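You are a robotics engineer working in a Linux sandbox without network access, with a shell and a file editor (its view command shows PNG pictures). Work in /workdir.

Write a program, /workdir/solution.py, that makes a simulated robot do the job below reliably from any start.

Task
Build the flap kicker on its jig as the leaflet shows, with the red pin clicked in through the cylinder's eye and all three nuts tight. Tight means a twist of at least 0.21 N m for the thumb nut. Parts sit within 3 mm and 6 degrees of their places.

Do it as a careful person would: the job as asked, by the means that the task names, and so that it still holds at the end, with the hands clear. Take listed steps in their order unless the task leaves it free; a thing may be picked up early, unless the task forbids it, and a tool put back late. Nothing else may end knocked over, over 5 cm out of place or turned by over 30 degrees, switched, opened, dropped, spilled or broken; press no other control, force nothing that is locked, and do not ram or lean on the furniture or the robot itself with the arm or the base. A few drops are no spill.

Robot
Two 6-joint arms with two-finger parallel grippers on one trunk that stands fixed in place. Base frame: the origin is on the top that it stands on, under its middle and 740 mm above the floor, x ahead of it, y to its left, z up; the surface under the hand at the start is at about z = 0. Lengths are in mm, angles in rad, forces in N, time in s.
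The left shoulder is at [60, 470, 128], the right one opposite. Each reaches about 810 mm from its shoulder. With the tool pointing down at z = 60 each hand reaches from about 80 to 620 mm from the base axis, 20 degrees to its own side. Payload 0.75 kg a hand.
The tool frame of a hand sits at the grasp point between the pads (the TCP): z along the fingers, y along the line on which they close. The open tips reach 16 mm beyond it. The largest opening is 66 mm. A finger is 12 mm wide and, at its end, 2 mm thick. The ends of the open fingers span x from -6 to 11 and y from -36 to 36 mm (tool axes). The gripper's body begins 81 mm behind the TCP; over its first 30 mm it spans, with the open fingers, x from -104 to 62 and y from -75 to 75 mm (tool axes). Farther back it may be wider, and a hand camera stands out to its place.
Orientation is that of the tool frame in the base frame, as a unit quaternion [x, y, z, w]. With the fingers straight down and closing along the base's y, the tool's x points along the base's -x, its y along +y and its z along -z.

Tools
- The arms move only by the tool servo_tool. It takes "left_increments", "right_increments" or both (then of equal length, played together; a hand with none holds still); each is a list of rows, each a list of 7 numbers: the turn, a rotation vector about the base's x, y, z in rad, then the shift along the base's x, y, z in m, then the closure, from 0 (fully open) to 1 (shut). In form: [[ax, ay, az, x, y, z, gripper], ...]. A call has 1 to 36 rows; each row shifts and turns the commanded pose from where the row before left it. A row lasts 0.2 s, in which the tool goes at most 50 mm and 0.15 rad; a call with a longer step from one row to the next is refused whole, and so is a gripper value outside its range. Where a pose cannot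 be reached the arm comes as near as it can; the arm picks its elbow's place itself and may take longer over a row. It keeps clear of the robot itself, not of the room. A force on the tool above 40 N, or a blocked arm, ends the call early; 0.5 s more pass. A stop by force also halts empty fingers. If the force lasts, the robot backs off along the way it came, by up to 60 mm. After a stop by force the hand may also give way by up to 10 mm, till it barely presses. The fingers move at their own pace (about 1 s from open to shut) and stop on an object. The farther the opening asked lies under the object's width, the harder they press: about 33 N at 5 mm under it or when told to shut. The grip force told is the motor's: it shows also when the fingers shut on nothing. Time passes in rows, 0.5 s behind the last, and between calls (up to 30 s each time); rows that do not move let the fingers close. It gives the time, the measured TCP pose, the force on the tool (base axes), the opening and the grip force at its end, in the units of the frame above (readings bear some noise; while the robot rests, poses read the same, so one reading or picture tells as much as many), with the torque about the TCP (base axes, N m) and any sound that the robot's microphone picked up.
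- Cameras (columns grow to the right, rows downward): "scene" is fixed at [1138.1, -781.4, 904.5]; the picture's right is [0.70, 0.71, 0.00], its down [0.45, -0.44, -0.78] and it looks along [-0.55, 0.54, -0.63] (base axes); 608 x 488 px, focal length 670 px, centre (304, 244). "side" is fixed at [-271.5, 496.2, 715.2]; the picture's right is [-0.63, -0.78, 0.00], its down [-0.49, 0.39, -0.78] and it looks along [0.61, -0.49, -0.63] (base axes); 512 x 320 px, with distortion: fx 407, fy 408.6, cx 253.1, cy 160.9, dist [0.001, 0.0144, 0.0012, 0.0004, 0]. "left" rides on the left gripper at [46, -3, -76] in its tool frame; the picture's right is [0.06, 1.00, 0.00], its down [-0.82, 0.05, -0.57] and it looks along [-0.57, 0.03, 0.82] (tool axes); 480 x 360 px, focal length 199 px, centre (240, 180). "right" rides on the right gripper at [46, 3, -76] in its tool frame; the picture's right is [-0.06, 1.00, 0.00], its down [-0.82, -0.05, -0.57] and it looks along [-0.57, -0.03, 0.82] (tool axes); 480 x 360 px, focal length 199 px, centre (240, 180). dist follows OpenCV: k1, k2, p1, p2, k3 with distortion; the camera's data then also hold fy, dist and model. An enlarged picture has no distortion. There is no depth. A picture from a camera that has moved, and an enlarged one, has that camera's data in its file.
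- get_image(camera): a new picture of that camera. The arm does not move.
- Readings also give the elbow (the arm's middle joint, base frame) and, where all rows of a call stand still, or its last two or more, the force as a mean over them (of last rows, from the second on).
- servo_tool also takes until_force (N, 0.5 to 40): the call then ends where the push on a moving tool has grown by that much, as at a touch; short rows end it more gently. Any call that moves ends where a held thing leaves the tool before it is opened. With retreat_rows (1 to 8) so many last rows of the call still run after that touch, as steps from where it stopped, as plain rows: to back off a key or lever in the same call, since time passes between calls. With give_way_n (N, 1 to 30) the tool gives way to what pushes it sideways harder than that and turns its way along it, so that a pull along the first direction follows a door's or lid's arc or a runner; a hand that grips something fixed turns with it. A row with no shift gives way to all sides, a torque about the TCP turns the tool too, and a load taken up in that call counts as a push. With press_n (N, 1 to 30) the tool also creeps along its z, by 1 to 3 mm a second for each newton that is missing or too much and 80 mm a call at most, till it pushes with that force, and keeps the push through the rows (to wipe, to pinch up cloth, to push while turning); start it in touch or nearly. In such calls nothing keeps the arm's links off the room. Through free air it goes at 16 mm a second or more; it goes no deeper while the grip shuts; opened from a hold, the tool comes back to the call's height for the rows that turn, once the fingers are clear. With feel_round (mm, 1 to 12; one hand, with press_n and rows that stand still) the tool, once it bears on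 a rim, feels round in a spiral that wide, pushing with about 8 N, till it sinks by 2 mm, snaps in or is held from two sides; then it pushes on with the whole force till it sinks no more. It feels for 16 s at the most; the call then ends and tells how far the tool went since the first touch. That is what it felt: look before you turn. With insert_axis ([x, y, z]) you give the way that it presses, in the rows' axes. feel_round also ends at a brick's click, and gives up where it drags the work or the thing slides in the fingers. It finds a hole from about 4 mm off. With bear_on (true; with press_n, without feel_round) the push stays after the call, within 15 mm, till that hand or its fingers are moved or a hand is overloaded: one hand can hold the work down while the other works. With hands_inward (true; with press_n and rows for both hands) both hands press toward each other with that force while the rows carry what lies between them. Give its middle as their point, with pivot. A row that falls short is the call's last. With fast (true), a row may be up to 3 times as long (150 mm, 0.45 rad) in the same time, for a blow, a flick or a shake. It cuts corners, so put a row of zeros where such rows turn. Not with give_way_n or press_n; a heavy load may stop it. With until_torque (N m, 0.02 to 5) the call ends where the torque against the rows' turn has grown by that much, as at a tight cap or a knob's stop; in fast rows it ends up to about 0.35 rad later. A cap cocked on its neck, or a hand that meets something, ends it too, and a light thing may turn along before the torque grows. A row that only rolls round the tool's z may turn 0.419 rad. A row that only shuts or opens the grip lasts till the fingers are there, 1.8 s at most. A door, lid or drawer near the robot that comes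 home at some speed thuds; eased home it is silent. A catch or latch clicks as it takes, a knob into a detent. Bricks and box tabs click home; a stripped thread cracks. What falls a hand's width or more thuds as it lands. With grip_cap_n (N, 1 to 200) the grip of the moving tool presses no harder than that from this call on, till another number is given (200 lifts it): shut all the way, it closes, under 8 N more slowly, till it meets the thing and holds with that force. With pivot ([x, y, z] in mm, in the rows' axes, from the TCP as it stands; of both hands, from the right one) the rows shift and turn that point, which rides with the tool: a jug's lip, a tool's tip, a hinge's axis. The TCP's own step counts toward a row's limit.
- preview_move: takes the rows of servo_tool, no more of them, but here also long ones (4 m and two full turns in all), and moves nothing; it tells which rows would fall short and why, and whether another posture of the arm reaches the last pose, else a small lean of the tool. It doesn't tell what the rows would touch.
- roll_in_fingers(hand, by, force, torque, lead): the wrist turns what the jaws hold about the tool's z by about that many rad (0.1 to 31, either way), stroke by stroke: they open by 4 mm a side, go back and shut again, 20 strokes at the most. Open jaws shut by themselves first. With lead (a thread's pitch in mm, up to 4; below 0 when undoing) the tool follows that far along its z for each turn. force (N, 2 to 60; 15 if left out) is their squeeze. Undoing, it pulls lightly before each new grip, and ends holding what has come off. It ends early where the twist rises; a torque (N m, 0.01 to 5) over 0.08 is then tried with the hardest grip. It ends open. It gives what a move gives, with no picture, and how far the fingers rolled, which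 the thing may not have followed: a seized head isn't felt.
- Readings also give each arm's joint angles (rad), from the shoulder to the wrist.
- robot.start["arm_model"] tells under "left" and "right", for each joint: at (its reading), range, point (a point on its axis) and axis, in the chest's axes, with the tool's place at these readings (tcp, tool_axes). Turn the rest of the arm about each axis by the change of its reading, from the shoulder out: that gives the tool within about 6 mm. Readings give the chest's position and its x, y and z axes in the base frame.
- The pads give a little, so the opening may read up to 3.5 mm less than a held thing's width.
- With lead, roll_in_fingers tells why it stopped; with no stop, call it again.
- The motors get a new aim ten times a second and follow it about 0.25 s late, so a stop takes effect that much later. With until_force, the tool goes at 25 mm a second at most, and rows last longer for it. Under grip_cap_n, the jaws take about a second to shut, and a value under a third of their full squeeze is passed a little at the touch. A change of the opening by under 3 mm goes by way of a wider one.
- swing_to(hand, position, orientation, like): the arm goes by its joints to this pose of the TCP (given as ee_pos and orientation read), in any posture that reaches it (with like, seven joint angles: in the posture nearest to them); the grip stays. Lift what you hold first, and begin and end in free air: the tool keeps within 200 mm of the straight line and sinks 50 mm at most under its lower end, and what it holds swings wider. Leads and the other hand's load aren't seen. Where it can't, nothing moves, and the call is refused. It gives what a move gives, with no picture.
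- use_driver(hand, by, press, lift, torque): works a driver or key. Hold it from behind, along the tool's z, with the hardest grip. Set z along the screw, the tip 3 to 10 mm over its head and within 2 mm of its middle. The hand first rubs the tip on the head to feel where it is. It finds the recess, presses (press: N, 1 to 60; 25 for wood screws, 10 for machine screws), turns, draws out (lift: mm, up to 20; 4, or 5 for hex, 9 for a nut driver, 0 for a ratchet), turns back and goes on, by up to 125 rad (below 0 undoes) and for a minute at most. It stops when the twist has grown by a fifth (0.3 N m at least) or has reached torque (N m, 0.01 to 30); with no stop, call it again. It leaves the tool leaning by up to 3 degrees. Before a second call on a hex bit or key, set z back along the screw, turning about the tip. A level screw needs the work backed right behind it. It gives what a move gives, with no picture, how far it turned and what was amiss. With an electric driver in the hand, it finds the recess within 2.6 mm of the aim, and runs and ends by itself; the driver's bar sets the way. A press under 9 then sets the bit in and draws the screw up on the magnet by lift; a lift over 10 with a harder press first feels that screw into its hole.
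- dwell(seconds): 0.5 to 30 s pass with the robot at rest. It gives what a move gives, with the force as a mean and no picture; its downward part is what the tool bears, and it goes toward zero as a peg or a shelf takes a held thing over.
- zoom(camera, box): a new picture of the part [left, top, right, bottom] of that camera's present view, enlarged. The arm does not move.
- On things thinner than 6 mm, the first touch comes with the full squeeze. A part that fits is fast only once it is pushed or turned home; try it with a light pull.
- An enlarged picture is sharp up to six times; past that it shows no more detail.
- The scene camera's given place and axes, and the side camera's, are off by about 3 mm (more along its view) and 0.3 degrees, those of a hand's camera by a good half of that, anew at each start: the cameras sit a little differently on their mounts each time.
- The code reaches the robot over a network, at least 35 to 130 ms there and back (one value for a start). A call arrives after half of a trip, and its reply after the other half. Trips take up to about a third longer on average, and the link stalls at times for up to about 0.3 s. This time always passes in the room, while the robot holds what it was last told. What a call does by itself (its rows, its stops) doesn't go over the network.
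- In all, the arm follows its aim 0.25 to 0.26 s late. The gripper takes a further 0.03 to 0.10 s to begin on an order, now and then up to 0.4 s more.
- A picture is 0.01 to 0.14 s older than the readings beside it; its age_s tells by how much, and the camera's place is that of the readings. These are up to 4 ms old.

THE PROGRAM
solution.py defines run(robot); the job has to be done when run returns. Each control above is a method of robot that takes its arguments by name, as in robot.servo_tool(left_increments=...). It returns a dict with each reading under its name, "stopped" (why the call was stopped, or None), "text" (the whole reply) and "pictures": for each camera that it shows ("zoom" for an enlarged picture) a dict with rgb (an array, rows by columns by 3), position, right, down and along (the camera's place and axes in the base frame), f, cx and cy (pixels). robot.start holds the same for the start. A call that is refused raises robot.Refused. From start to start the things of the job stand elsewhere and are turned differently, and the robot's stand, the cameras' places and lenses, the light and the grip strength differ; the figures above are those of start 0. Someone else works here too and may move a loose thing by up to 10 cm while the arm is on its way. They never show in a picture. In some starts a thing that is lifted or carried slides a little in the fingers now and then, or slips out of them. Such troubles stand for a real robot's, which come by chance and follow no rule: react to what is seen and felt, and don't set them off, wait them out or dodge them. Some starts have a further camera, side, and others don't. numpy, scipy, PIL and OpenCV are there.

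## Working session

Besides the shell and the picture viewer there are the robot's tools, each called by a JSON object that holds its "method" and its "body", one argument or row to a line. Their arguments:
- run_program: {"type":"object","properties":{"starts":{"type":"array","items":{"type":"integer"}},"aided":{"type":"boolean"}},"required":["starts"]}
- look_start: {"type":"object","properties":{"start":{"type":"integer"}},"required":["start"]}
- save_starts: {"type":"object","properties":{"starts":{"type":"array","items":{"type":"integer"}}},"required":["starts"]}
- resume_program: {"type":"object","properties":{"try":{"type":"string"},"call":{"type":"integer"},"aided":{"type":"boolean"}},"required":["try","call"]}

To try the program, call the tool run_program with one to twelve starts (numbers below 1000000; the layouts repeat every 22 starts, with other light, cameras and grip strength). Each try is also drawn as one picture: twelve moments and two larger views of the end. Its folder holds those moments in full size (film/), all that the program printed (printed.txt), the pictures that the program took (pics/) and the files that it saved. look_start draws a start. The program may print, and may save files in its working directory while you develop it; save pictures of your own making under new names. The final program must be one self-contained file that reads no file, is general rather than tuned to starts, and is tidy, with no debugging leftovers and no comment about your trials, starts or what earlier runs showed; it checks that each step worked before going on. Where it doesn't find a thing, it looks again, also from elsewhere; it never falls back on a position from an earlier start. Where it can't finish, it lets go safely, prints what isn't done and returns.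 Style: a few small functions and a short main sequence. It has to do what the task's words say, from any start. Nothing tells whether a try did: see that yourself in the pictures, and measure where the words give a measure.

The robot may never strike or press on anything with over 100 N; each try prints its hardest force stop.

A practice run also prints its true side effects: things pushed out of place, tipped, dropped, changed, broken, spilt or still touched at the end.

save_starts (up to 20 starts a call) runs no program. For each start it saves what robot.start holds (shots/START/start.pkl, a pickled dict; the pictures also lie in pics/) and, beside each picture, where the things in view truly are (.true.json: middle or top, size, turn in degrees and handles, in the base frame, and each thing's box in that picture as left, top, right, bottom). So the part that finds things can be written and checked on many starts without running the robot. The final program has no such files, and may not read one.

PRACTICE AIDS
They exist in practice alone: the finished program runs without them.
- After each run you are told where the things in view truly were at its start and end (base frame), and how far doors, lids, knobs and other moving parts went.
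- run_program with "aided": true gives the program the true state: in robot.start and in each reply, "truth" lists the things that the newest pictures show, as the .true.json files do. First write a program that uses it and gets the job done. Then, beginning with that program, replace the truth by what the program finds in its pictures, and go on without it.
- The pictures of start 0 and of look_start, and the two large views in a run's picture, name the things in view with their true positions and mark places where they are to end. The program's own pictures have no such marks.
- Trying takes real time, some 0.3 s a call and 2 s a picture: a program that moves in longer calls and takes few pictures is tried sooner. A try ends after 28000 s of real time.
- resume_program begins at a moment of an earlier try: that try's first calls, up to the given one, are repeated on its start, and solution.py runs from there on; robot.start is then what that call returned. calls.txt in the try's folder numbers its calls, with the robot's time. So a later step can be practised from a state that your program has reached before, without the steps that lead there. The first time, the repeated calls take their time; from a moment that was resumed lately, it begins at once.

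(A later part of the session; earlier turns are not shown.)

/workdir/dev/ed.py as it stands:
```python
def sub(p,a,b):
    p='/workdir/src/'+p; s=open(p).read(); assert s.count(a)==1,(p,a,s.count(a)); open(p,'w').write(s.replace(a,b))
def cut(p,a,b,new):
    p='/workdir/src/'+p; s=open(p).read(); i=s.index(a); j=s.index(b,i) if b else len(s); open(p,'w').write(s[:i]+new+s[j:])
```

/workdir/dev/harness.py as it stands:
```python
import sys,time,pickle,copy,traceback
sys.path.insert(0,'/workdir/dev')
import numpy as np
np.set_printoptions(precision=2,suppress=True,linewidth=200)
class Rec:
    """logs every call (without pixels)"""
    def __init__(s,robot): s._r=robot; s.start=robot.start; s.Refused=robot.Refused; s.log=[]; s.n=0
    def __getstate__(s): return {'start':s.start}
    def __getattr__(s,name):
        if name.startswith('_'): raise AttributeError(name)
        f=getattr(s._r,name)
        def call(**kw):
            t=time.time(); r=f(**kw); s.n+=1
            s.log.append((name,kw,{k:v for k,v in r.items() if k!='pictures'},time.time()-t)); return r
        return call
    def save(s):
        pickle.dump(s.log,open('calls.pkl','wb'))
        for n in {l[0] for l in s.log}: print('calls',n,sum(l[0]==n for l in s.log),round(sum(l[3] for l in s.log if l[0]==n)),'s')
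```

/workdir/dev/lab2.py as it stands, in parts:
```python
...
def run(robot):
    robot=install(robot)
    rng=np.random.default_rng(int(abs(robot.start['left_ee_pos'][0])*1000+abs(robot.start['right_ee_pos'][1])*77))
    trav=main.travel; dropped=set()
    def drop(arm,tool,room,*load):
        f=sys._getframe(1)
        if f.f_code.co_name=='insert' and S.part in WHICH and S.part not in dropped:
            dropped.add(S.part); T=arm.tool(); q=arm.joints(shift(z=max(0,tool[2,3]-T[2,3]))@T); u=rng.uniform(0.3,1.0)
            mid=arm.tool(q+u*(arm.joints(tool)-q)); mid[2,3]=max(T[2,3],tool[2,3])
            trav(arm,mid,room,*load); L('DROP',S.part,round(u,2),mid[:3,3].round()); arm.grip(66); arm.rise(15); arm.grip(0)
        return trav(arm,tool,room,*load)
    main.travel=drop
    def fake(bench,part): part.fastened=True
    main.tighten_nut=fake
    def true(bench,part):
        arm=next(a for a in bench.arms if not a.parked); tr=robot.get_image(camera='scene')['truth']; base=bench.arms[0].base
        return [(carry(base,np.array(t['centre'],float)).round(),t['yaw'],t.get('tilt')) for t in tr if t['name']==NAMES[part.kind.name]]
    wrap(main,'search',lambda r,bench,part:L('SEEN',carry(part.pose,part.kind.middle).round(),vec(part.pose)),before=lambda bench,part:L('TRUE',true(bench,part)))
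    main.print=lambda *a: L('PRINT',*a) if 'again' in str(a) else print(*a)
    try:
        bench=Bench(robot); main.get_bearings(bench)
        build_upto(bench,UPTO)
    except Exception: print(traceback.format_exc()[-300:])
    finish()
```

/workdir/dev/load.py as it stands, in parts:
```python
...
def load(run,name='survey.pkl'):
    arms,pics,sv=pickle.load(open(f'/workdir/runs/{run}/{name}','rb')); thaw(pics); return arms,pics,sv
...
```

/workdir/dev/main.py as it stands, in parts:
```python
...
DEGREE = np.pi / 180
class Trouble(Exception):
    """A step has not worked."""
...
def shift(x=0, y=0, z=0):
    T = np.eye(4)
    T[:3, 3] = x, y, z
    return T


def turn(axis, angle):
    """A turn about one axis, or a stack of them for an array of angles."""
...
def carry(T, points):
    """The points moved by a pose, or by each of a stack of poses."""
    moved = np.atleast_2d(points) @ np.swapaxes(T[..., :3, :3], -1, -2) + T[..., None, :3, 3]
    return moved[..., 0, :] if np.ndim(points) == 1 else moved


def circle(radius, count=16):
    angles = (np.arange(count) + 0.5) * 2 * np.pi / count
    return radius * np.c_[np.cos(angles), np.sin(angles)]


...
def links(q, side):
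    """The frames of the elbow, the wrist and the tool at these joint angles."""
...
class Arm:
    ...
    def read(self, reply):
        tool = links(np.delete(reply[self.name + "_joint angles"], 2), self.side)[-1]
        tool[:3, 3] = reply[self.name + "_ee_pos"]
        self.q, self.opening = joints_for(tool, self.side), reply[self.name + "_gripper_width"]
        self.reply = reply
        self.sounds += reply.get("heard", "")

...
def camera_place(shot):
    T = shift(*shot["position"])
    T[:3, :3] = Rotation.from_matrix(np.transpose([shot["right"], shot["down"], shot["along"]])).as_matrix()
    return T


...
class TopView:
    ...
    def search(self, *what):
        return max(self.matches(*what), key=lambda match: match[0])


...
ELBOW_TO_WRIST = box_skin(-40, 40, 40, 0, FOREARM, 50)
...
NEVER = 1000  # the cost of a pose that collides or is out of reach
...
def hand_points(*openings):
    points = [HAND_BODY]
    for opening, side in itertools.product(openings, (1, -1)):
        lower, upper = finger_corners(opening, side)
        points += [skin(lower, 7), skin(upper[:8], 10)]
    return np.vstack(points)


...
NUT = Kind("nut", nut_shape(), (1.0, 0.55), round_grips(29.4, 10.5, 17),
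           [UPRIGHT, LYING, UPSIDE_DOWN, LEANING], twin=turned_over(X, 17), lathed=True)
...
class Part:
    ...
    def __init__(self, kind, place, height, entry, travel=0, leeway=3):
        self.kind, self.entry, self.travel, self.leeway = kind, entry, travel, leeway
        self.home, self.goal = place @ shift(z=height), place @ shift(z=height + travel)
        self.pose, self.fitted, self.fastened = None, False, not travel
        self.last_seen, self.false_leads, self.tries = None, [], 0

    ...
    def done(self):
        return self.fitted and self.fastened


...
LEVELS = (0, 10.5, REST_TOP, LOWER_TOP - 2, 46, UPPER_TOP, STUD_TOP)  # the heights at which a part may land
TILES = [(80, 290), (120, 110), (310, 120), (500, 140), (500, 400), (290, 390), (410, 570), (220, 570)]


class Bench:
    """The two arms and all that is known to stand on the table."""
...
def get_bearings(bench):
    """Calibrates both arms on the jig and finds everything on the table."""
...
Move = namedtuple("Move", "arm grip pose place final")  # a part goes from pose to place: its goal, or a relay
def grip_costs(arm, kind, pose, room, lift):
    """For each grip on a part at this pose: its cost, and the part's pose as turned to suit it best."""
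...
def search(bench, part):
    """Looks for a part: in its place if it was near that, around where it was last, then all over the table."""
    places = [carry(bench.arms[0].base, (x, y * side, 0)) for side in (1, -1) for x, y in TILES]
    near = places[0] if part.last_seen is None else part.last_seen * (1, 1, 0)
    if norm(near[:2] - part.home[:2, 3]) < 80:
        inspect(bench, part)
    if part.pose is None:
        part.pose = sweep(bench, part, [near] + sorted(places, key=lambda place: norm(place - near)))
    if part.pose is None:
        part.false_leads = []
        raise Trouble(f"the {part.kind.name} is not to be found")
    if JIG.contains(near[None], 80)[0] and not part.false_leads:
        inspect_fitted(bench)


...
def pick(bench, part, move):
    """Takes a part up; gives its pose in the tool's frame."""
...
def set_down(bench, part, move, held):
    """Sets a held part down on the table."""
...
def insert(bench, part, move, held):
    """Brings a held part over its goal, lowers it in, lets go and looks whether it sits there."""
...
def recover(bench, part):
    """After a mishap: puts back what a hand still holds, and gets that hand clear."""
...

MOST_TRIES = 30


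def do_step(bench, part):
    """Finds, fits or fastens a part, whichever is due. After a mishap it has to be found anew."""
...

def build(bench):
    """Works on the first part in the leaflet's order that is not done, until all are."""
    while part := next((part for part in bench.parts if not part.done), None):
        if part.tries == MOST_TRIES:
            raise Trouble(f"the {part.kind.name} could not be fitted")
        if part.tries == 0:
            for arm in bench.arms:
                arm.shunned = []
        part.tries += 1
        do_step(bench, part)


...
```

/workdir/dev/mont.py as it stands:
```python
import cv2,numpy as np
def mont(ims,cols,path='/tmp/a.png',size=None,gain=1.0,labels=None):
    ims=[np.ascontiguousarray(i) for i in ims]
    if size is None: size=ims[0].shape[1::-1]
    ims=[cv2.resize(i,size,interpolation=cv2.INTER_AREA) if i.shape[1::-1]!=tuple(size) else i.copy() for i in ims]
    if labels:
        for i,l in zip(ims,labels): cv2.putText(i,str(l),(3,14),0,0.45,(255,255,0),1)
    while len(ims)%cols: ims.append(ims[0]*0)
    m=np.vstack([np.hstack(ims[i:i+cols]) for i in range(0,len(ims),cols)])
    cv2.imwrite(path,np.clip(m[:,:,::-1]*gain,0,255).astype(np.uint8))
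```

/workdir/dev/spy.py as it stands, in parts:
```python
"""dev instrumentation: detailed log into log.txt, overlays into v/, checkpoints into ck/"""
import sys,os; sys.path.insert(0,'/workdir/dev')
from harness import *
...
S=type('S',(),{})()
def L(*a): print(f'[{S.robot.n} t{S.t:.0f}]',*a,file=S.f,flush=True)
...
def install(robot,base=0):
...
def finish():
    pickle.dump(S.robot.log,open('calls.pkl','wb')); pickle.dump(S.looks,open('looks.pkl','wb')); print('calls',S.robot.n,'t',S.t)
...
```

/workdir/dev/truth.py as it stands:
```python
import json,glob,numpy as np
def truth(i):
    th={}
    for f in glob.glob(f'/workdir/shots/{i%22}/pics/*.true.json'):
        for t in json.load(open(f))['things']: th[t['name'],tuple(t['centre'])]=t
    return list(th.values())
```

```bash
cd /workdir; python - <<'E'
exec(open('/workdir/dev/ed.py').read())
sub('70_world.py',"(410, 570), (220, 570)]\n","(410, 570), (220, 570)]\nOUTSKIRTS = [(-10, 130), (620, 300), (590, 560)]  # beyond the survey's tiles: where a dropped part may roll\n")
sub('78_look.py',"for side in (1, -1) for x, y in TILES]","for side in (1, -1) for x, y in TILES + OUTSKIRTS]")
sub('78_look.py',"        part.false_leads = []\n        raise","        part.false_leads, part.vain_searches = [], part.vain_searches + 1\n        raise")
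sub('65_parts.py',"self.last_seen, self.false_leads, self.tries = None, [], 0","self.last_seen, self.false_leads, self.tries, self.vain_searches = None, [], 0, 0")
sub('90_run.py',"MOST_TRIES = 30\n","MOST_TRIES, MOST_VAIN_SEARCHES = 30, 4\n")
cut('90_run.py',"def build(bench):","        if part.tries == 0:",'''def next_part(bench):
    """The first part in the leaflet's order that is not done, or another of its kind while that one is lost."""
    left = [part for part in bench.parts if not part.done]
    return min((part for part in left if part.kind is left[0].kind), key=lambda part: part.vain_searches, default=None)


def build(bench):
    """Works on one part after another until all are done."""
    while part := next_part(bench):
        if part.tries == MOST_TRIES or part.vain_searches == MOST_VAIN_SEARCHES:
            raise Trouble(f"the {part.kind.name} could not be fitted")
''')
E
dev/build.sh; awk 'length>120' dev/main.py; cat src/90_run.py
cat > dev/lab3.py <<'E'
import sys; sys.path.insert(0,'/workdir/dev')
from spy import *
SETS=[[((-88,28),1),((-85,-150),2),((690,430),1)],[((-85,-40),1),((660,-520),0),((-80,150),1)],[((-75,0),0),((-60,-90),1),((640,560),2)],[((-88,70),2),((-90,-10),1),((-40,80),1)]]
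def run(robot):
    robot=install(robot)
    rng=np.random.default_rng(int(abs(robot.start['left_ee_pos'][0])*1000+abs(robot.start['right_ee_pos'][1])*77))
    main.print=lambda *a: (L('PRINT',*a),print(str(a[0])[:70]))
    try:
        bench=Bench(robot); main.get_bearings(bench); base=bench.arms[0].base
        spots=SETS[int(rng.integers(len(SETS)))]
        for part,(xy,r) in zip(bench.parts[8:],spots):
            S.part=bench.parts.index(part)
            if part.pose is None: continue
            r=min(r,1) if r!=2 else 0
            room=bench.room(without=part); best=None
            for arm in bench.arms:
                take,poses=grip_costs(arm,NUT,part.pose,room,40)
                for yaw in rng.permutation(12)[:6]*30 if r else [0]:
                    put,places=grip_costs(arm,NUT,base@shift(*xy)@turn(Z,yaw*DEGREE)@NUT.rests[r],room,40); k=np.argmin(take+put)
                    if best is None or take[k]+put[k]<best[0]: best=(take[k]+put[k],Move(arm,NUT.grips[k],poses[k],places[k],False))
            print('place',xy,r,'cost',round(best[0],1),best[1].arm.name)
            if best[0]>NEVER: continue
            try: set_down(bench,part,best[1],pick(bench,part,best[1]))
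            except Trouble as t: print('setup',t); part.pose=None; recover(bench,part)
            part.pose,part.last_seen,part.false_leads=None,carry(base,(150,100,0)),[]; t0=S.t
            while not part.fitted and part.tries<7 and part.vain_searches<1:
                part.tries+=1; main.do_step(bench,part)
            print('  fitted',part.fitted,'tries',part.tries,'t',round(S.t-t0))
    except Exception: print(traceback.format_exc()[-400:])
    finish()
E
cp dev/lab3.py solution.py
```

```text
# ---------------------------------------------------------------- the job

MOST_TRIES, MOST_VAIN_SEARCHES = 30, 4


def do_step(bench, part):
    """Finds, fits or fastens a part, whichever is due. After a mishap it has to be found anew."""
    try:
        if part.pose is None:
            search(bench, part)
        elif not part.fitted:
            move_part(bench, part)
        else:
            (press_pin if part.kind is PIN else tighten_nut)(bench, part)
    except Trouble as trouble:
        print(f"{trouble}; looking again")
        part.pose, part.fitted = None, False
        recover(bench, part)


def next_part(bench):
    """The first part in the leaflet's order that is not done, or another of its kind while that one is lost."""
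    left = [part for part in bench.parts if not part.done]
    return min((part for part in left if part.kind is left[0].kind), key=lambda part: part.vain_searches, default=None)


def build(bench):
    """Works on one part after another until all are done."""
    while part := next_part(bench):
        if part.tries == MOST_TRIES or part.vain_searches == MOST_VAIN_SEARCHES:
            raise Trouble(f"the {part.kind.name} could not be fitted")
        if part.tries == 0:
            for arm in bench.arms:
                arm.shunned = []
        part.tries += 1
        do_step(bench, part)


def run(robot):
    bench = Bench(robot)
    try:
        get_bearings(bench)
        build(bench)
    except Trouble as trouble:
        print(f"Giving up: {trouble}")
    for arm in bench.arms:
        with suppress(Trouble):
            bench.park(arm)
    left = [part.kind.name for part in bench.parts if not part.done]
    print("Not done: " + ", ".join(left) if left else "The flap kicker is built.")
```

{"method": "run_program", "body": {
  "starts": [87,89,91,96],
  "aided": true
}}

```text
start 87: the program ran to its end; ended at 517 s after 485 calls; force stops 0; side effects: none; picture: runs/043_start87/film.png
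truly, at the start (base frame, mm): spacer sleeve middle [118.0, -109.0, 13.0], turned 73.0 degrees; spacer sleeve middle [259.0, -453.0, 13.0], turned 65.0 degrees; pivot bush middle [331.0, -353.0, 20.0], turned -12.0 degrees; flap finger middle [535.0, -409.0, 13.0], turned -13.0 degrees; nose roller middle [370.0, -505.0, 12.0], turned -94.0 degrees; air cylinder middle [452.0, -113.0, 18.0], turned -93.0 degrees; cheek plate middle [327.0, 190.0, 22.0], turned 2.0 degrees; lock pin middle [113.0, 74.0, 7.0], turned 108.0 degrees; thumb nut middle [462.0, 91.0, 9.0], turned 14.0 degrees; thumb nut middle [53.0, 322.0, 9.0], turned 92.0 degrees; thumb nut middle [335.0, 319.0, 9.0], turned -165.0 degrees; plywood rest middle [326.0, 193.0, 9.0], turned -88.0 degrees; pin block middle [250.0, 335.0, 17.0], turned -90.0 degrees; leaflet middle [666.0, -13.0, 133.0], turned -93.0 degrees
truly, at the end (base frame, mm): spacer sleeve middle [118.0, -109.0, 13.0], turned 73.0 degrees; spacer sleeve middle [259.0, -453.0, 13.0], turned 65.0 degrees; pivot bush middle [331.0, -353.0, 20.0], turned -12.0 degrees; flap finger middle [535.0, -409.0, 13.0], turned -13.0 degrees; nose roller middle [370.0, -505.0, 12.0], turned -94.0 degrees; air cylinder middle [452.0, -113.0, 18.0], turned -93.0 degrees; cheek plate middle [327.0, 190.0, 22.0], turned 2.0 degrees; lock pin middle [113.0, 74.0, 7.0], turned 108.0 degrees; thumb nut middle [-25.0, 73.0, 9.0], turned 14.0 degrees; thumb nut middle [53.0, 322.0, 9.0], turned 92.0 degrees; thumb nut middle [265.0, -78.0, 80.0], turned 148.0 degrees; plywood rest middle [326.0, 193.0, 9.0], turned -88.0 degrees; leaflet middle [666.0, -13.0, 133.0], turned -93.0 degrees; pin block middle [250.0, 335.0, 17.0], turned -90.0 degrees
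place (-88, 70) 0 cost 1.7 left
the left arm was stopped: out of reach; looking again
the left arm was stopped: out of reach; looking again
the nut is not where it was; looking again
  fitted False tries 7 t 155
place (-90, -10) 1 cost 8.3 left
setup the left arm was stopped: out of reach
  fitted True tries 2 t 159
place (-40, 80) 1 cost 1011.5 left
calls 457 t 516.8

start 89: the program ran to its end; ended at 781 s after 731 calls; force stops 0; side effects: none; picture: runs/043_start89/film.png
truly, at the start (base frame, mm): spacer sleeve middle [237.0, -519.0, 13.0], turned -155.0 degrees; spacer sleeve middle [277.0, -392.0, 13.0], turned -18.0 degrees; pivot bush middle [101.0, -145.0, 20.0], turned -73.0 degrees; flap finger middle [416.0, -138.0, 13.0], turned -3.0 degrees; nose roller middle [162.0, -242.0, 12.0], turned -23.0 degrees; air cylinder middle [379.0, -374.0, 18.0], turned 67.0 degrees; cheek plate middle [307.0, 147.0, 22.0], turned -13.0 degrees; lock pin middle [419.0, 314.0, 7.0], turned 158.0 degrees; thumb nut middle [527.0, 226.0, 9.0], turned -133.0 degrees; thumb nut middle [123.0, -14.0, 9.0], turned 49.0 degrees; thumb nut middle [9.0, 292.0, 9.0], turned 20.0 degrees; plywood rest middle [307.0, 150.0, 9.0], turned -103.0 degrees; leaflet middle [604.0, -31.0, 133.0], turned -88.0 degrees; pin block middle [200.0, 285.0, 17.0], turned -90.0 degrees
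truly, at the end (base frame, mm): spacer sleeve middle [237.0, -519.0, 13.0], turned -155.0 degrees; spacer sleeve middle [277.0, -392.0, 13.0], turned -18.0 degrees; pivot bush middle [101.0, -145.0, 20.0], turned -73.0 degrees; flap finger middle [416.0, -138.0, 13.0], turned -3.0 degrees; nose roller middle [162.0, -242.0, 12.0], turned -23.0 degrees; air cylinder middle [379.0, -374.0, 18.0], turned 67.0 degrees; cheek plate middle [307.0, 147.0, 22.0], turned -13.0 degrees; lock pin middle [419.0, 314.0, 7.0], turned 158.0 degrees; thumb nut middle [273.0, -40.0, 21.0], turned -56.0 degrees; thumb nut middle [-81.0, 157.0, 15.0], turned -59.0 degrees; thumb nut middle [9.0, 292.0, 9.0], turned 20.0 degrees; plywood rest middle [307.0, 150.0, 9.0], turned -103.0 degrees; pin block middle [200.0, 285.0, 17.0], turned -90.0 degrees; leaflet middle [604.0, -31.0, 133.0], turned -88.0 degrees
place (-85, -40) 1 cost 10.1 left
setup the left arm was stopped: out of reach
  fitted True tries 2 t 43
place (660, -520) 0 cost 3021.6 right
place (-80, 150) 1 cost 10.9 left
the left arm was stopped: out of reach; looking again
no hand can bring the nut to its place; looking again
the nut does not go in; looking again
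  fitted False tries 7 t 550
calls 731 t 781.3

start 91: the program ran to its end; ended at 2000 s after 2291 calls; force stops 0; side effects: none; picture: runs/043_start91/film.png
truly, at the start (base frame, mm): spacer sleeve middle [146.0, 21.0, 13.0], turned -172.0 degrees; spacer sleeve middle [58.0, -276.0, 13.0], turned 93.0 degrees; pivot bush middle [181.0, -73.0, 20.0], turned 18.0 degrees; flap finger middle [142.0, 105.0, 13.0], turned -104.0 degrees; nose roller middle [181.0, -288.0, 12.0], turned -143.0 degrees; air cylinder middle [373.0, -212.0, 18.0], turned -90.0 degrees; cheek plate middle [386.0, 273.0, 22.0], turned 0.0 degrees; lock pin middle [319.0, 444.0, 7.0], turned 152.0 degrees; thumb nut middle [107.0, 189.0, 9.0], turned -151.0 degrees; thumb nut middle [206.0, 178.0, 9.0], turned -29.0 degrees; thumb nut middle [483.0, 142.0, 9.0], turned 161.0 degrees; plywood rest middle [386.0, 276.0, 9.0], turned -90.0 degrees; leaflet middle [651.0, -22.0, 133.0], turned -83.0 degrees; pin block middle [250.0, 435.0, 17.0], turned -90.0 degrees
truly, at the end (base frame, mm): spacer sleeve middle [146.0, 21.0, 13.0], turned -172.0 degrees; spacer sleeve middle [58.0, -276.0, 13.0], turned 93.0 degrees; pivot bush middle [181.0, -73.0, 20.0], turned 18.0 degrees; flap finger middle [142.0, 105.0, 13.0], turned -104.0 degrees; nose roller middle [181.0, -288.0, 12.0], turned -143.0 degrees; air cylinder middle [373.0, -212.0, 18.0], turned -90.0 degrees; cheek plate middle [386.0, 273.0, 22.0], turned 0.0 degrees; lock pin middle [319.0, 444.0, 7.0], turned 152.0 degrees; thumb nut middle [265.0, 22.0, 80.0], turned -1.0 degrees; thumb nut middle [-58.0, 20.0, 15.0], turned 77.0 degrees; thumb nut middle [300.0, -76.0, 80.0], turned -139.0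 degrees; plywood rest middle [386.0, 276.0, 9.0], turned -90.0 degrees; leaflet middle [651.0, -22.0, 133.0], turned -83.0 degrees
place (-88, 28) 1 cost 9.5 left
no hand can bring the nut to its place; looking again
the left arm was stopped: out of reach; looking again
the left arm was stopped: out of reach; looking again
  fitted False tries 7 t 1320
place (-85, -150) 0 cost 3.2 left
setup the left arm was stopped: out of reach
  fitted True tries 2 t 129
place (690, 430) 1 cost 21.7 left
  fitted True tries 2 t 337
calls 2289 t 1999.7

start 96: the program ran to its end; ended at 871 s after 1018 calls; force stops 0; side effects: none; picture: runs/043_start96/film.png
truly, at the start (base frame, mm): spacer sleeve middle [448.0, -152.0, 13.0], turned -164.0 degrees; spacer sleeve middle [372.0, -276.0, 13.0], turned -113.0 degrees; pivot bush middle [272.0, -431.0, 20.0], turned 23.0 degrees; flap finger middle [458.0, -338.0, 13.0], turned -102.0 degrees; nose roller middle [71.0, -320.0, 12.0], turned -155.0 degrees; air cylinder middle [190.0, -119.0, 18.0], turned 111.0 degrees; cheek plate middle [239.0, 170.0, 22.0], turned 18.0 degrees; lock pin middle [496.0, 90.0, 7.0], turned -146.0 degrees; thumb nut middle [466.0, 271.0, 9.0], turned -170.0 degrees; thumb nut middle [149.0, 343.0, 9.0], turned -109.0 degrees; thumb nut middle [619.0, 254.0, 9.0], turned -95.0 degrees; plywood rest middle [238.0, 173.0, 9.0], turned -72.0 degrees; pin block middle [250.0, 335.0, 17.0], turned -90.0 degrees; leaflet middle [670.0, -95.0, 133.0], turned -88.0 degrees
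truly, at the end (base frame, mm): spacer sleeve middle [448.0, -152.0, 13.0], turned -164.0 degrees; spacer sleeve middle [372.0, -276.0, 13.0], turned -113.0 degrees; pivot bush middle [272.0, -431.0, 20.0], turned 23.0 degrees; flap finger middle [458.0, -338.0, 13.0], turned -102.0 degrees; nose roller middle [71.0, -320.0, 12.0], turned -155.0 degrees; air cylinder middle [190.0, -119.0, 18.0], turned 111.0 degrees; cheek plate middle [239.0, 170.0, 22.0], turned 18.0 degrees; lock pin middle [496.0, 90.0, 7.0], turned -146.0 degrees; thumb nut middle [466.0, 271.0, 9.0], turned -170.0 degrees; thumb nut middle [-91.0, -43.0, 15.0], turned -119.0 degrees; thumb nut middle [619.0, 254.0, 9.0], turned -95.0 degrees; pin block middle [250.0, 335.0, 17.0], turned -90.0 degrees; plywood rest middle [238.0, 173.0, 9.0], turned -72.0 degrees
place (-85, -40) 1 cost 9.6 left
the right arm was stopped: out of reach; looking again
the right arm was stopped: out of reach; looking again
the right arm was stopped: out of reach; looking again
the right arm was stopped: out of reach; looking again
the left arm was stopped: out of reach; looking again
the right arm was stopped: out of reach; looking again
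  fitted False tries 7 t 691
place (660, -520) 0 cost 10000.7 left
place (-80, 150) 1 cost 8.1 left
setup the right arm was stopped: out of reach
the right arm was stopped: out of reach; looking again
the right arm was stopped: out of reach; looking again
the right arm was stopped: out of reach; looking again
the right arm was stopped: out of reach; looking again
the right arm was stopped: out of reach; looking again
the right arm was stopped: out of reach; looking again
the right arm was stopped: out of reach; looking again
  fitted False tries 7 t 24
calls 1007 t 871.2
```

```bash
cd /workdir; cp dev/v041.py solution.py; for s in 96 87; do echo == $s; grep -n "TROUBLE\|MOVE\|FIND\|reply\|PRINT" runs/043_start$s/log.txt | grep -v "FIND None" | cut -c1-230 | head -40; done
```

```text
== 96
14:[75 t155] reply {'left hand out of reach, approached as far as the arm can': "row 8 (row 8: the arm would meet the robot's body; short by 26.0 mm and 0.035 rad)"}
15:[75 t155] TROUBLE the left arm was stopped: out of reach
16:[77 t157] reply {'left hand out of reach, approached as far as the arm can': "row 1 (row 1: the arm would meet the robot's body; short by 13.0 mm and 0.017 rad)"}
17:[77 t157] TROUBLE the left arm was stopped: out of reach
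18:[79 t159] reply {'left hand out of reach, approached as far as the arm can': "row 4 (row 4: the arm would meet the robot's body; short by 18.0 mm and 0.035 rad)"}
19:[79 t159] TROUBLE the left arm was stopped: out of reach
46:[94 t166] reply {'left hand out of reach, approached as far as the arm can': "row 4 (row 4: the arm would meet the robot's body; short by 28.0 mm and 0.087 rad)"}
47:[94 t166] TROUBLE the left arm was stopped: out of reach
48:[96 t168] reply {'left hand out of reach, approached as far as the arm can': "row 1 (row 1: the arm would meet the robot's body; short by 10.0 mm and 0.017 rad)"}
49:[96 t168] TROUBLE the left arm was stopped: out of reach
50:[98 t170] reply {'left hand out of reach, approached as far as the arm can': "row 1 (row 1: the arm would meet the robot's body; short by 5.0 mm and 0.017 rad)"}
51:[98 t170] TROUBLE the left arm was stopped: out of reach
77:[112 t171] FIND (0.95, array([-134.,  180.,   20.]), array([-0.89, -0.03, -0.46]))
78:[113 t178] reply {'left hand out of reach, approached as far as the arm can': "row 4 (row 4: the arm would meet the robot's body; short by 36.0 mm and 0.087 rad)"}
79:[113 t178] TROUBLE the left arm was stopped: out of reach
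80:[115 t180] reply {'left hand out of reach, approached as far as the arm can': "row 1 (row 1: the arm would meet the robot's body; short by 11.0 mm and 0.035 rad)"}
81:[115 t180] TROUBLE the left arm was stopped: out of reach
82:[117 t182] reply {'left hand out of reach, approached as far as the arm can': "row 1 (row 1: the arm would meet the robot's body; short by 3.0 mm and 0.017 rad)"}
83:[117 t182] TROUBLE the left arm was stopped: out of reach
108:[131 t188] reply {'left hand out of reach, approached as far as the arm can': "row 1 (row 1: the arm would meet the robot's body; short by 7.0 mm and 0.035 rad)"}
109:[131 t188] TROUBLE the left arm was stopped: out of reach
110:[133 t190] reply {'left hand out of reach, approached as far as the arm can': "row 1 (row 1: the arm would meet the robot's body; short by 4.0 mm and 0.017 rad)"}
111:[133 t190] TROUBLE the left arm was stopped: out of reach
112:[135 t192] reply {'left hand out of reach, approached as far as the arm can': "row 1 (row 1: the arm would meet the robot's body; short by 5.0 mm and 0.035 rad)"}
113:[135 t192] TROUBLE the left arm was stopped: out of reach
136:[148 t197] reply {'left hand out of reach, approached as far as the arm can': "row 1 (row 1: the arm would meet the robot's body; short by 4.0 mm and 0.017 rad)"}
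137:[148 t197] TROUBLE the left arm was stopped: out of reach
138:[150 t199] reply {'left hand out of reach, approached as far as the arm can': "row 1 (row 1: the arm would meet the robot's body; short by 3.0 mm and 0.017 rad)"}
139:[150 t199] TROUBLE the left arm was stopped: out of reach
140:[152 t201] reply {'left hand out of reach, approached as far as the arm can': "row 2 (row 2: the arm would meet the robot's body; short by 9.0 mm and 0.07 rad)"}
141:[152 t201] TROUBLE the left arm was stopped: out of reach
213:[193 t227] FIND (0.96, array([ -51., -116.,   17.]), array([-0.97, -0.04,  0.24]))
269:[223 t247] FIND (0.96, array([  51., -149.,   34.]), array([-0.99, -0.  ,  0.1 ]))
319:[251 t266] FIND (1.11, array([-337.,    1.,   14.]), array([-1., -0.,  0.]))
320:[252 t279] reply {'right hand out of reach, approached as far as the arm can': "row 31 (row 31: the arm would meet the robot's body; short by 31.0 mm and 0.087 rad)"}
321:[252 t279] TROUBLE the right arm was stopped: out of reach
322:[254 t280] reply {'right hand out of reach, approached as far as the arm can': "row 1 (row 1: the arm would meet the robot's body; short by 9.0 mm and 0.017 rad)"}
323:[254 t280] TROUBLE the right arm was stopped: out of reach
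324:[256 t282] reply {'right hand out of reach, approached as far as the arm can': "row 1 (row 1: the arm would meet the robot's body; short by 10.0 mm and 0.017 rad)"}
325:[256 t282] TROUBLE the right arm was stopped: out of reach
== 87
14:[75 t164] reply {'left hand out of reach, approached as far as the arm can': "row 5 (row 5: the arm would meet the robot's body; short by 27.0 mm and 0.07 rad)"}
15:[75 t164] TROUBLE the left arm was stopped: out of reach
16:[77 t166] reply {'left hand out of reach, approached as far as the arm can': "row 1 (row 1: the arm would meet the robot's body; short by 3.0 mm and 0.017 rad)"}
17:[77 t166] TROUBLE the left arm was stopped: out of reach
18:[79 t169] reply {'left hand out of reach, approached as far as the arm can': "row 2 (row 2: the arm would meet the robot's body; short by 23.0 mm and 0.0 rad)"}
19:[79 t169] TROUBLE the left arm was stopped: out of reach
22:[81 t171] reply {'left hand out of reach, approached as far as the arm can': "row 1 (row 1: the arm would meet the robot's body; short by 7.0 mm and 0.017 rad)"}
23:[81 t171] TROUBLE the left arm was stopped: out of reach
24:[82 t172] reply {'left hand out of reach, approached as far as the arm can': "row 1 (row 1: the arm would meet the robot's body; short by 7.0 mm and 0.017 rad)"}
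25:[82 t172] TROUBLE the left arm was stopped: out of reach
26:[83 t174] reply {'left hand out of reach, approached as far as the arm can': "row 1 (row 1: the arm would meet the robot's body; short by 17.0 mm and 0.035 rad)"}
27:[83 t174] TROUBLE the left arm was stopped: out of reach
45:[93 t179] reply {'left hand out of reach, approached as far as the arm can': "row 1 (row 1: the arm would meet the robot's body; short by 7.0 mm and 0.017 rad)"}
46:[93 t179] TROUBLE the left arm was stopped: out of reach
47:[94 t180] reply {'left hand out of reach, approached as far as the arm can': "row 1 (row 1: the arm would meet the robot's body; short by 7.0 mm and 0.017 rad)"}
48:[94 t180] TROUBLE the left arm was stopped: out of reach
49:[95 t182] reply {'left hand out of reach, approached as far as the arm can': "row 1 (row 1: the arm would meet the robot's body; short by 7.0 mm and 0.017 rad)"}
50:[95 t182] TROUBLE the left arm was stopped: out of reach
53:[97 t184] reply {'left hand out of reach, approached as far as the arm can': "row 1 (row 1: the arm would meet the robot's body; short by 14.0 mm and 0.035 rad)"}
54:[97 t184] TROUBLE the left arm was stopped: out of reach
55:[98 t184] reply {'left hand out of reach, approached as far as the arm can': "row 1 (row 1: the arm would meet the robot's body; short by 14.0 mm and 0.035 rad)"}
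56:[98 t184] TROUBLE the left arm was stopped: out of reach
57:[99 t186] reply {'left hand out of reach, approached as far as the arm can': "row 1 (row 1: the arm would meet the robot's body; short by 14.0 mm and 0.035 rad)"}
58:[99 t186] TROUBLE the left arm was stopped: out of reach
63:[102 t186] FIND (1.57, array([-340.,  118.,   -0.]), array([ 0., -0.,  1.]))
68:[106 t189] FIND (1.49, array([-340.,  118.,   -0.]), array([-0., -0.,  1.]))
69:[106 t189] MOVE nut left w 29.4 tilt 0 0 [-340.  118.   -0.] [32. 76. 72.] True
70:[107 t194] reply {'left hand out of reach, approached as far as the arm can': "row 14 (row 14: the arm would meet the robot's body; short by 13.0 mm and 0.052 rad)"}
71:[107 t194] TROUBLE the left arm was stopped: out of reach
72:[107 t194] PRINT the left arm was stopped: out of reach; looking again
74:[109 t196] reply {'left hand out of reach, approached as far as the arm can': "row 1 (row 1: the arm would meet the robot's body; short by 12.0 mm and 0.017 rad)"}
75:[109 t196] TROUBLE the left arm was stopped: out of reach
76:[111 t198] reply {'left hand out of reach, approached as far as the arm can': "row 3 (row 3: the arm would meet the robot's body; short by 20.0 mm and 0.017 rad)"}
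77:[111 t198] TROUBLE the left arm was stopped: out of reach
78:[113 t200] reply {'left hand out of reach, approached as far as the arm can': "row 1 (row 1: the arm would meet the robot's body; short by 7.0 mm and 0.0 rad)"}
79:[113 t200] TROUBLE the left arm was stopped: out of reach
80:[115 t203] reply {'left hand out of reach, approached as far as the arm can': "row 2 (row 2: the arm would meet the robot's body; short by 22.0 mm and 0.035 rad)"}
81:[115 t203] TROUBLE the left arm was stopped: out of reach
104:[128 t212] reply {'left hand out of reach, approached as far as the arm can': "row 1 (row 1: the arm would meet the robot's body; short by 3.0 mm and 0.0 rad)"}
105:[128 t212] TROUBLE the left arm was stopped: out of reach
```

```bash
cd /workdir; cat > dev/t_oor.py <<'E'
exec(open('/workdir/dev/load.py').read())
for run in sys.argv[1:]:
    C=pickle.load(open(f'runs/{run}/calls.pkl','rb')); print('==',run); n=0
    for k,(name,kw,r,t) in enumerate(C):
        if isinstance(r,dict) and 'out of reach' in r.get('text',''):
            h='left' if 'left_increments' in kw or kw.get('hand')=='left' else 'right'
            line=[l for l in r['text'].split('\n') if 'out of reach' in l][0]
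            n+=1
            if n<7: print(k,name,h,r[h+'_ee_pos'],np.round(np.delete(r[h+'_joint angles'],2),2),line[:330])
E
OMP_NUM_THREADS=1 python dev/t_oor.py 043_start96 043_start87 043_start89 043_start91; cat dev/t_self.py | head -40
```

```text
== 043_start96
74 servo_tool left [-101.0, 10.6, 258.0] [ 2.18  0.63  0.71 -0.78  1.98 -1.83] left hand out of reach, approached as far as the arm can: row 8 (row 8: the arm would meet the robot's body; short by 26.0 mm and 0.035 rad)
76 servo_tool left [-101.3, 11.7, 257.9] [ 2.18  0.63  0.71 -0.78  1.98 -1.84] left hand out of reach, approached as far as the arm can: row 1 (row 1: the arm would meet the robot's body; short by 13.0 mm and 0.017 rad)
78 servo_tool left [-91.9, 24.7, 255.6] [ 2.17  0.68  0.66 -0.84  2.11 -2.02] left hand out of reach, approached as far as the arm can: row 4 (row 4: the arm would meet the robot's body; short by 18.0 mm and 0.035 rad)
93 servo_tool left [-80.1, 22.6, 269.2] [ 2.17  0.69  0.65 -0.95  2.13 -2.27] left hand out of reach, approached as far as the arm can: row 4 (row 4: the arm would meet the robot's body; short by 28.0 mm and 0.087 rad)
95 servo_tool left [-80.4, 23.2, 268.4] [ 2.17  0.69  0.66 -0.95  2.13 -2.27] left hand out of reach, approached as far as the arm can: row 1 (row 1: the arm would meet the robot's body; short by 10.0 mm and 0.017 rad)
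97 servo_tool left [-80.6, 24.1, 267.6] [ 2.17  0.68  0.67 -0.94  2.13 -2.26] left hand out of reach, approached as far as the arm can: row 1 (row 1: the arm would meet the robot's body; short by 5.0 mm and 0.017 rad)
== 043_start87
74 servo_tool left [-90.7, 66.6, 171.3] [ 1.97  0.18  1.54 -0.09  1.32 -1.32] left hand out of reach, approached as far as the arm can: row 5 (row 5: the arm would meet the robot's body; short by 27.0 mm and 0.07 rad)
76 servo_tool left [-91.7, 65.2, 174.2] [ 1.97  0.18  1.53 -0.09  1.32 -1.3 ] left hand out of reach, approached as far as the arm can: row 1 (row 1: the arm would meet the robot's body; short by 3.0 mm and 0.017 rad)
78 servo_tool left [-92.2, 62.8, 180.8] [ 1.97  0.18  1.5  -0.09  1.34 -1.3 ] left hand out of reach, approached as far as the arm can: row 2 (row 2: the arm would meet the robot's body; short by 23.0 mm and 0.0 rad)
80 servo_tool left [-92.3, 62.5, 181.1] [ 1.97  0.18  1.5  -0.09  1.34 -1.3 ] left hand out of reach, approached as far as the arm can: row 1 (row 1: the arm would meet the robot's body; short by 7.0 mm and 0.017 rad)
81 servo_tool left [-92.4, 62.3, 181.2] [ 1.97  0.18  1.5  -0.09  1.34 -1.3 ] left hand out of reach, approached as far as the arm can: row 1 (row 1: the arm would meet the robot's body; short by 7.0 mm and 0.017 rad)
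82 servo_tool left [-92.5, 62.3, 181.3] [ 1.97  0.18  1.5  -0.09  1.34 -1.3 ] left hand out of reach, approached as far as the arm can: row 1 (row 1: the arm would meet the robot's body; short by 17.0 mm and 0.035 rad)
== 043_start89
67 servo_tool left [85.7, -46.5, 198.6] [ 1.73  0.71  0.7  -0.61  1.86 -1.08] left hand out of reach, approached as far as the arm can: row 29 (row 29: the arm would meet the robot's body; short by 12.0 mm and 0.035 rad)
68 servo_tool left [86.2, -46.3, 198.8] [ 1.73  0.71  0.7  -0.61  1.86 -1.08] left hand out of reach, approached as far as the arm can: row 2 (row 2: the arm would meet the robot's body; short by 5.0 mm and 0.052 rad)
70 servo_tool left [86.5, -45.6, 199.1] [ 1.73  0.72  0.68 -0.61  1.88 -1.1 ] left hand out of reach, approached as far as the arm can: row 1 (row 1: the arm would meet the robot's body; short by 4.0 mm and 0.017 rad)
491 servo_tool left [-95.9, 87.6, 310.2] [ 2.11  0.33  0.88 -0.35  2.05 -0.6 ] left hand out of reach, approached as far as the arm can: row 31 (row 31: the arm would meet the robot's body; short by 14.0 mm and 0.052 rad)
493 servo_tool left [-96.1, 87.5, 310.5] [ 2.11  0.33  0.87 -0.35  2.05 -0.6 ] left hand out of reach, approached as far as the arm can: row 1 (row 1: the arm would meet the robot's body; short by 7.0 mm and 0.017 rad)
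605 servo_tool left [-54.0, 139.2, 160.2] [ 1.92  0.11  1.67 -0.04  1.54  0.03] left hand out of reach, approached as far as the arm can: row 3 (row 3: the arm would meet the robot's body; short by 23.0 mm and 0.017 rad)
== 043_start91
126 servo_tool left [-109.3, 143.7, 332.7] [ 2.09  0.21  0.95 -0.09  2.13  0.63] left hand out of reach, approached as far as the arm can: row 13 (row 13: the arm would meet the robot's body; short by 5.0 mm and 0.035 rad)
128 servo_tool left [-110.5, 141.0, 330.8] [ 2.09  0.22  0.94 -0.09  2.12  0.62] left hand out of reach, approached as far as the arm can: row 1 (row 1: the arm would meet the robot's body; short by 5.0 mm and 0.017 rad)
130 servo_tool left [-111.0, 140.1, 330.3] [ 2.09  0.22  0.94 -0.09  2.11  0.62] left hand out of reach, approached as far as the arm can: row 1 (row 1: the arm would meet the robot's body; short by 9.0 mm and 0.035 rad)
223 servo_tool left [-109.4, 53.5, 258.0] [ 2.    0.36  0.97 -0.1   1.83 -1.5 ] left hand out of reach, approached as far as the arm can: row 10 (row 10: the arm would meet the robot's body; short by 19.0 mm and 0.087 rad)
522 servo_tool left [-121.9, 68.6, 355.2] [ 2.12  0.37  0.64 -0.3   2.01 -0.56] left hand out of reach, approached as far as the arm can: row 30 (row 30: the arm would meet the robot's body; short by 24.0 mm and 0.087 rad)
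524 servo_tool left [-121.7, 67.5, 354.0] [ 2.12  0.36  0.66 -0.3   1.99 -0.56] left hand out of reach, approached as far as the arm can: row 2 (row 2: the arm would meet the robot's body; short by 13.0 mm and 0.035 rad)
exec(open('/workdir/dev/load.py').read())
import re,collections
out=pickle.load(open('/workdir/runs/026_start14/prev.pkl','rb')); B=[]; cnt=collections.Counter()
for Ts,t in out:
    m=re.search(r"row (\d+): ([^;]*); short by ([\d.]+) mm",t); cnt[m and (m[1],m[2])]+=1
    if m and m[1]=='8' and 'body' in m[2]:
        u=Ts[1][:3,3]-Ts[2][:3,3]; u/=norm(u); B.append(shift(*(u*float(m[3])))@Ts[2])
B=np.array(B); print(cnt); q=joints_for(B,1); e,w,T=links(q,1); up=e@turn(Y,-q[:,2])@shift(*-np.array(UPPER_ARM))

pickle.dump(B,open('/tmp/B.pkl','wb'))
S=np.array([60,470,128.]); U=inv(up)@B; a=np.array(UPPER_ARM)
def dists(P,h=128):
    W=carry(B,P); d1=norm(np.concatenate([W[...,:2]-S[:2],np.maximum(W[...,2:]-h,0)],-1),axis=-1)
    C=carry(U,P); s=np.clip(C@a/(a@a),0,1); return d1,norm(C-s[...,None]*a,axis=-1)
pc=lambda d:np.percentile(d,[0,5,25,50,75,95,100]).round()
for n,P in(('hand',hand_points(66)),('box',box_skin(-104,62,75,-111,-81,15)),('axis',np.c_[np.zeros((12,2)),np.linspace(-200,0,12)])):
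    d1,d2=dists(P); print(n,pc(d1.min(1)),pc(d2.min(1)),pc(np.minimum(d1,d2).min(1)))
rng=np.random.default_rng(0)
for K in(2,3,4,5):
    best=None
    def f(x):
        p=x[2:].reshape(-1,4); d1,d2=dists(p[:,:3],x[0]); return np.minimum(d1,d2+x[1]).__sub__(p[:,3]).min(1)
    for it in range(25):
        x0=np.r_[rng.uniform(90,140),rng.uniform(0,25),np.c_[rng.uniform(-70,40,K),rng.uniform(-60,60,K),rng.uniform(-180,-10,K),rng.uniform(100,130,K)].ravel()]
        r=least_squares(f,x0,loss='soft_l1',max_nfev=60)
        if best is None or r.cost<best.cost: best=r
    print(K,pc(f(best.x)),best.x[:2].round(),best.x[2:].reshape(-1,4).round().tolist())
```

```bash
cd /workdir; cat > dev/t_mast.py <<'E'
exec(open('/workdir/dev/load.py').read())
import glob,re
stops=[];ok=[]
for f in sorted(glob.glob('runs/04[03]_start*/calls.pkl')+glob.glob('runs/03[89]_start*/calls.pkl')):
    C=pickle.load(open(f,'rb'))
    for name,kw,r,t in C:
        if not isinstance(r,dict) or name not in('servo_tool','swing_to'): continue
        h='left' if 'left_increments' in kw or kw.get('hand')=='left' else 'right'; sd=1 if h=='left' else -1
        if h+'_joint angles' not in r: continue
        q=np.delete(r[h+'_joint angles'],2); m=re.search(r"would meet the robot's body; short by ([\d.]+) mm",r['text'])
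        (stops if m else ok).append((q,sd,f[5:16],r[h+'_gripper_width']))
pickle.dump((stops,ok),open('/tmp/mast.pkl','wb')); print(len(stops),len(ok))
def feats(items):
    q=np.array([s[0] for s in items]); e,w,T=links(q,1)
    P={'tcp':carry(T,(0,0,0.)),'h-45':carry(T,(0,0,-45.)),'h-90':carry(T,(0,0,-90.)),'h-135':carry(T,(0,0,-135.)),'h-177':carry(T,(-12,0,-177.)),'wrist':w[:,:3,3],'f-70':carry(e,(0,0,230.)),'f-150':carry(e,(0,0,150.))}
    return q,{k:norm(v[:,:2],axis=1) for k,v in P.items()},P
q,d,P=feats(stops); near=d['tcp']<260
print('stops near mast',near.sum(),'runs',sorted({s[2] for s,n in zip(stops,near) if n}))
seen=[]
for k in np.flatnonzero(near):
    if all(abs(q[k]-s).max()>0.12 for s in seen):
        seen.append(q[k]); print(stops[k][2],P['tcp'][k].round(),{n:int(v[k]) for n,v in d.items()},'wz',int(P['wrist'][k,2]))
q2,d2,P2=feats(ok)
for n in d2: print(n,np.sort(d2[n])[[0,3,10,30,100]].round())
E
OMP_NUM_THREADS=1 python dev/t_mast.py | cut -c1-190 | head -70
```

```text
125 12990
stops near mast 125 runs ['043_start87', '043_start89', '043_start91', '043_start96']
043_start87 [-91.  66. 171.] {'tcp': 112, 'h-45': 117, 'h-90': 122, 'h-135': 128, 'h-177': 143, 'wrist': 136, 'f-70': 173, 'f-150': 233} wz 368
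043_start87 [-96.  68.  96.] {'tcp': 117, 'h-45': 118, 'h-90': 118, 'h-135': 119, 'h-177': 112, 'wrist': 119, 'f-70': 148, 'f-150': 203} wz 295
043_start87 [-102.   52.  139.] {'tcp': 114, 'h-45': 115, 'h-90': 116, 'h-135': 117, 'h-177': 112, 'wrist': 118, 'f-70': 138, 'f-150': 192} wz 338
043_start87 [-109.   54.  184.] {'tcp': 121, 'h-45': 123, 'h-90': 124, 'h-135': 126, 'h-177': 123, 'wrist': 129, 'f-70': 148, 'f-150': 200} wz 383
043_start87 [ 64.  17. 194.] {'tcp': 66, 'h-45': 43, 'h-90': 30, 'h-135': 40, 'h-177': 51, 'wrist': 73, 'f-70': 118, 'f-150': 188} wz 349
043_start89 [ 86. -47. 198.] {'tcp': 97, 'h-45': 78, 'h-90': 63, 'h-135': 56, 'h-177': 67, 'wrist': 66, 'f-70': 17, 'f-150': 85} wz 362
043_start89 [-96.  88. 310.] {'tcp': 129, 'h-45': 142, 'h-90': 155, 'h-135': 168, 'h-177': 186, 'wrist': 188, 'f-70': 199, 'f-150': 234} wz 498
043_start89 [-54. 139. 160.] {'tcp': 149, 'h-45': 144, 'h-90': 139, 'h-135': 135, 'h-177': 124, 'wrist': 129, 'f-70': 178, 'f-150': 246} wz 356
043_start91 [-109.  144.  332.] {'tcp': 180, 'h-45': 181, 'h-90': 182, 'h-135': 183, 'h-177': 175, 'wrist': 186, 'f-70': 210, 'f-150': 255} wz 529
043_start91 [-109.   53.  258.] {'tcp': 121, 'h-45': 126, 'h-90': 130, 'h-135': 135, 'h-177': 151, 'wrist': 141, 'f-70': 156, 'f-150': 202} wz 456
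043_start91 [-122.   69.  355.] {'tcp': 140, 'h-45': 152, 'h-90': 164, 'h-135': 176, 'h-177': 192, 'wrist': 194, 'f-70': 207, 'f-150': 240} wz 546
043_start91 [-87.  39. 117.] {'tcp': 95, 'h-45': 124, 'h-90': 152, 'h-135': 181, 'h-177': 199, 'wrist': 222, 'f-70': 221, 'f-150': 242} wz 270
043_start91 [-62.  49. 211.] {'tcp': 79, 'h-45': 106, 'h-90': 134, 'h-135': 161, 'h-177': 195, 'wrist': 201, 'f-70': 216, 'f-150': 257} wz 369
043_start91 [ -89. -135.   36.] {'tcp': 161, 'h-45': 155, 'h-90': 150, 'h-135': 147, 'h-177': 146, 'wrist': 145, 'f-70': 102, 'f-150': 101} wz 223
043_start91 [-82.  83. 266.] {'tcp': 116, 'h-45': 113, 'h-90': 110, 'h-135': 107, 'h-177': 117, 'wrist': 104, 'f-70': 135, 'f-150': 195} wz 463
043_start96 [-101.   10.  258.] {'tcp': 101, 'h-45': 132, 'h-90': 163, 'h-135': 194, 'h-177': 230, 'wrist': 238, 'f-70': 219, 'f-150': 223} wz 402
043_start96 [-92.  25. 256.] {'tcp': 95, 'h-45': 127, 'h-90': 160, 'h-135': 193, 'h-177': 231, 'wrist': 241, 'f-70': 220, 'f-150': 220} wz 390
043_start96 [-80.  23. 270.] {'tcp': 83, 'h-45': 118, 'h-90': 154, 'h-135': 190, 'h-177': 229, 'wrist': 242, 'f-70': 220, 'f-150': 220} wz 389
043_start96 [-75.  17. 268.] {'tcp': 76, 'h-45': 114, 'h-90': 152, 'h-135': 190, 'h-177': 230, 'wrist': 244, 'f-70': 221, 'f-150': 219} wz 374
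043_start96 [-127.   91.  322.] {'tcp': 156, 'h-45': 161, 'h-90': 167, 'h-135': 172, 'h-177': 181, 'wrist': 180, 'f-70': 191, 'f-150': 225} wz 519
043_start96 [-116.   43.  145.] {'tcp': 123, 'h-45': 134, 'h-90': 145, 'h-135': 155, 'h-177': 173, 'wrist': 171, 'f-70': 168, 'f-150': 196} wz 337
043_start96 [-118.   39.  178.] {'tcp': 124, 'h-45': 135, 'h-90': 146, 'h-135': 157, 'h-177': 175, 'wrist': 173, 'f-70': 167, 'f-150': 194} wz 370
043_start96 [-134.  123.  351.] {'tcp': 182, 'h-45': 183, 'h-90': 183, 'h-135': 184, 'h-177': 176, 'wrist': 186, 'f-70': 212, 'f-150': 258} wz 549
043_start96 [-61.  71. 372.] {'tcp': 93, 'h-45': 117, 'h-90': 142, 'h-135': 167, 'h-177': 182, 'wrist': 204, 'f-70': 213, 'f-150': 241} wz 532
043_start96 [-110.   52.  263.] {'tcp': 121, 'h-45': 132, 'h-90': 143, 'h-135': 155, 'h-177': 162, 'wrist': 171, 'f-70': 177, 'f-150': 212} wz 456
043_start96 [-112.   47.  277.] {'tcp': 121, 'h-45': 132, 'h-90': 143, 'h-135': 155, 'h-177': 163, 'wrist': 171, 'f-70': 175, 'f-150': 206} wz 470
tcp [ 66.  78.  80.  97. 120.]
h-45 [ 43. 100. 107. 117. 130.]
h-90 [ 30. 108. 116. 123. 141.]
h-135 [ 39. 102. 117. 121. 138.]
h-177 [ 50.  65.  88. 108. 120.]
wrist [ 43.  49.  76.  97. 117.]
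f-70 [ 17.  54.  68.  89. 103.]
f-150 [ 78.  85.  89. 101. 133.]
```

```bash
cd /workdir; cat > dev/t_mast2.py <<'E'
exec(open('/workdir/dev/load.py').read())
import json
stops,ok=pickle.load(open('/tmp/mast.pkl','rb'))
seen=[]
for s in stops:
    if all(abs(s[0]-u[0]).max()>0.06 or s[1]!=u[1] for u in seen): seen.append(s)
def pts(items):
    out=[]
    for q,sd,_,w in items:
        e,_,T=links(q,sd); out.append(np.vstack([carry(T,hand_points(66)),carry(e,ELBOW_TO_WRIST)]))
    return np.array(out)
P=pts(seen); nh=len(hand_points(66))
def dist(P,x):
    a=np.array([x[0],x[1],0]); u=np.array([x[2],x[3],1]); u=u/norm(u)
    return norm(np.cross(P-a,u),axis=-1)
for x0 in ([0,0,-.3,0,50],[0,0,-.6,0,50]):
    r=least_squares(lambda x:dist(P,x).min(1)-x[4],x0,loss='soft_l1',f_scale=8,x_scale=[10,10,.05,.05,10]); print(r.x.round(2),r.cost)
d=dist(P,r.x); print(d.min(1).round(),(d.argmin(1)>=nh)*1)
ims=[]
for f in ['runs/042_start87','runs/041_start73','runs/041_start80','runs/041_start152','runs/041_start81','runs/042_start88']:
    j=json.load(open(f+'/pics/000_scene.json')); im=cv2.imread(f+'/pics/000_scene.png')[...,::-1].copy(); C=camera_place(j)
    for x,c in (([0,0,0,0],(255,0,0)),(r.x,(0,255,0))):
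        z=np.arange(0,900,50.); s=carry(inv(C),np.c_[x[0]+x[2]*z,x[1]+x[3]*z,z])
        for u in s[:,:2]/s[:,2:]*j['f']+(j['cx'],j['cy']): cv2.circle(im,tuple(int(v) for v in u),2,c,-1)
    ims.append(im)
mont(ims,3,size=(530,425))
E
OMP_NUM_THREADS=1 python dev/t_mast2.py
```

```text
[ -3.04 -29.58  -0.26   0.07   7.72] 211.73543750099458
[-111.87   31.31   -0.07   -0.06    5.94] 880.4985344057565
[ 3.  4.  4.  4.  2. 16. 60. 21.  5.  8.  1. 23.  1. 25.  3.  6.  3.  4.  3.  3.  3.  1. 23.  3.  4.  3. 15.  4.  7.  3.] [0 0 0 0 0 0 0 0 0 0 0 0 0 0 0 1 0 0 0 0 0 0 0 0 0 0 0 0 0 0]
```

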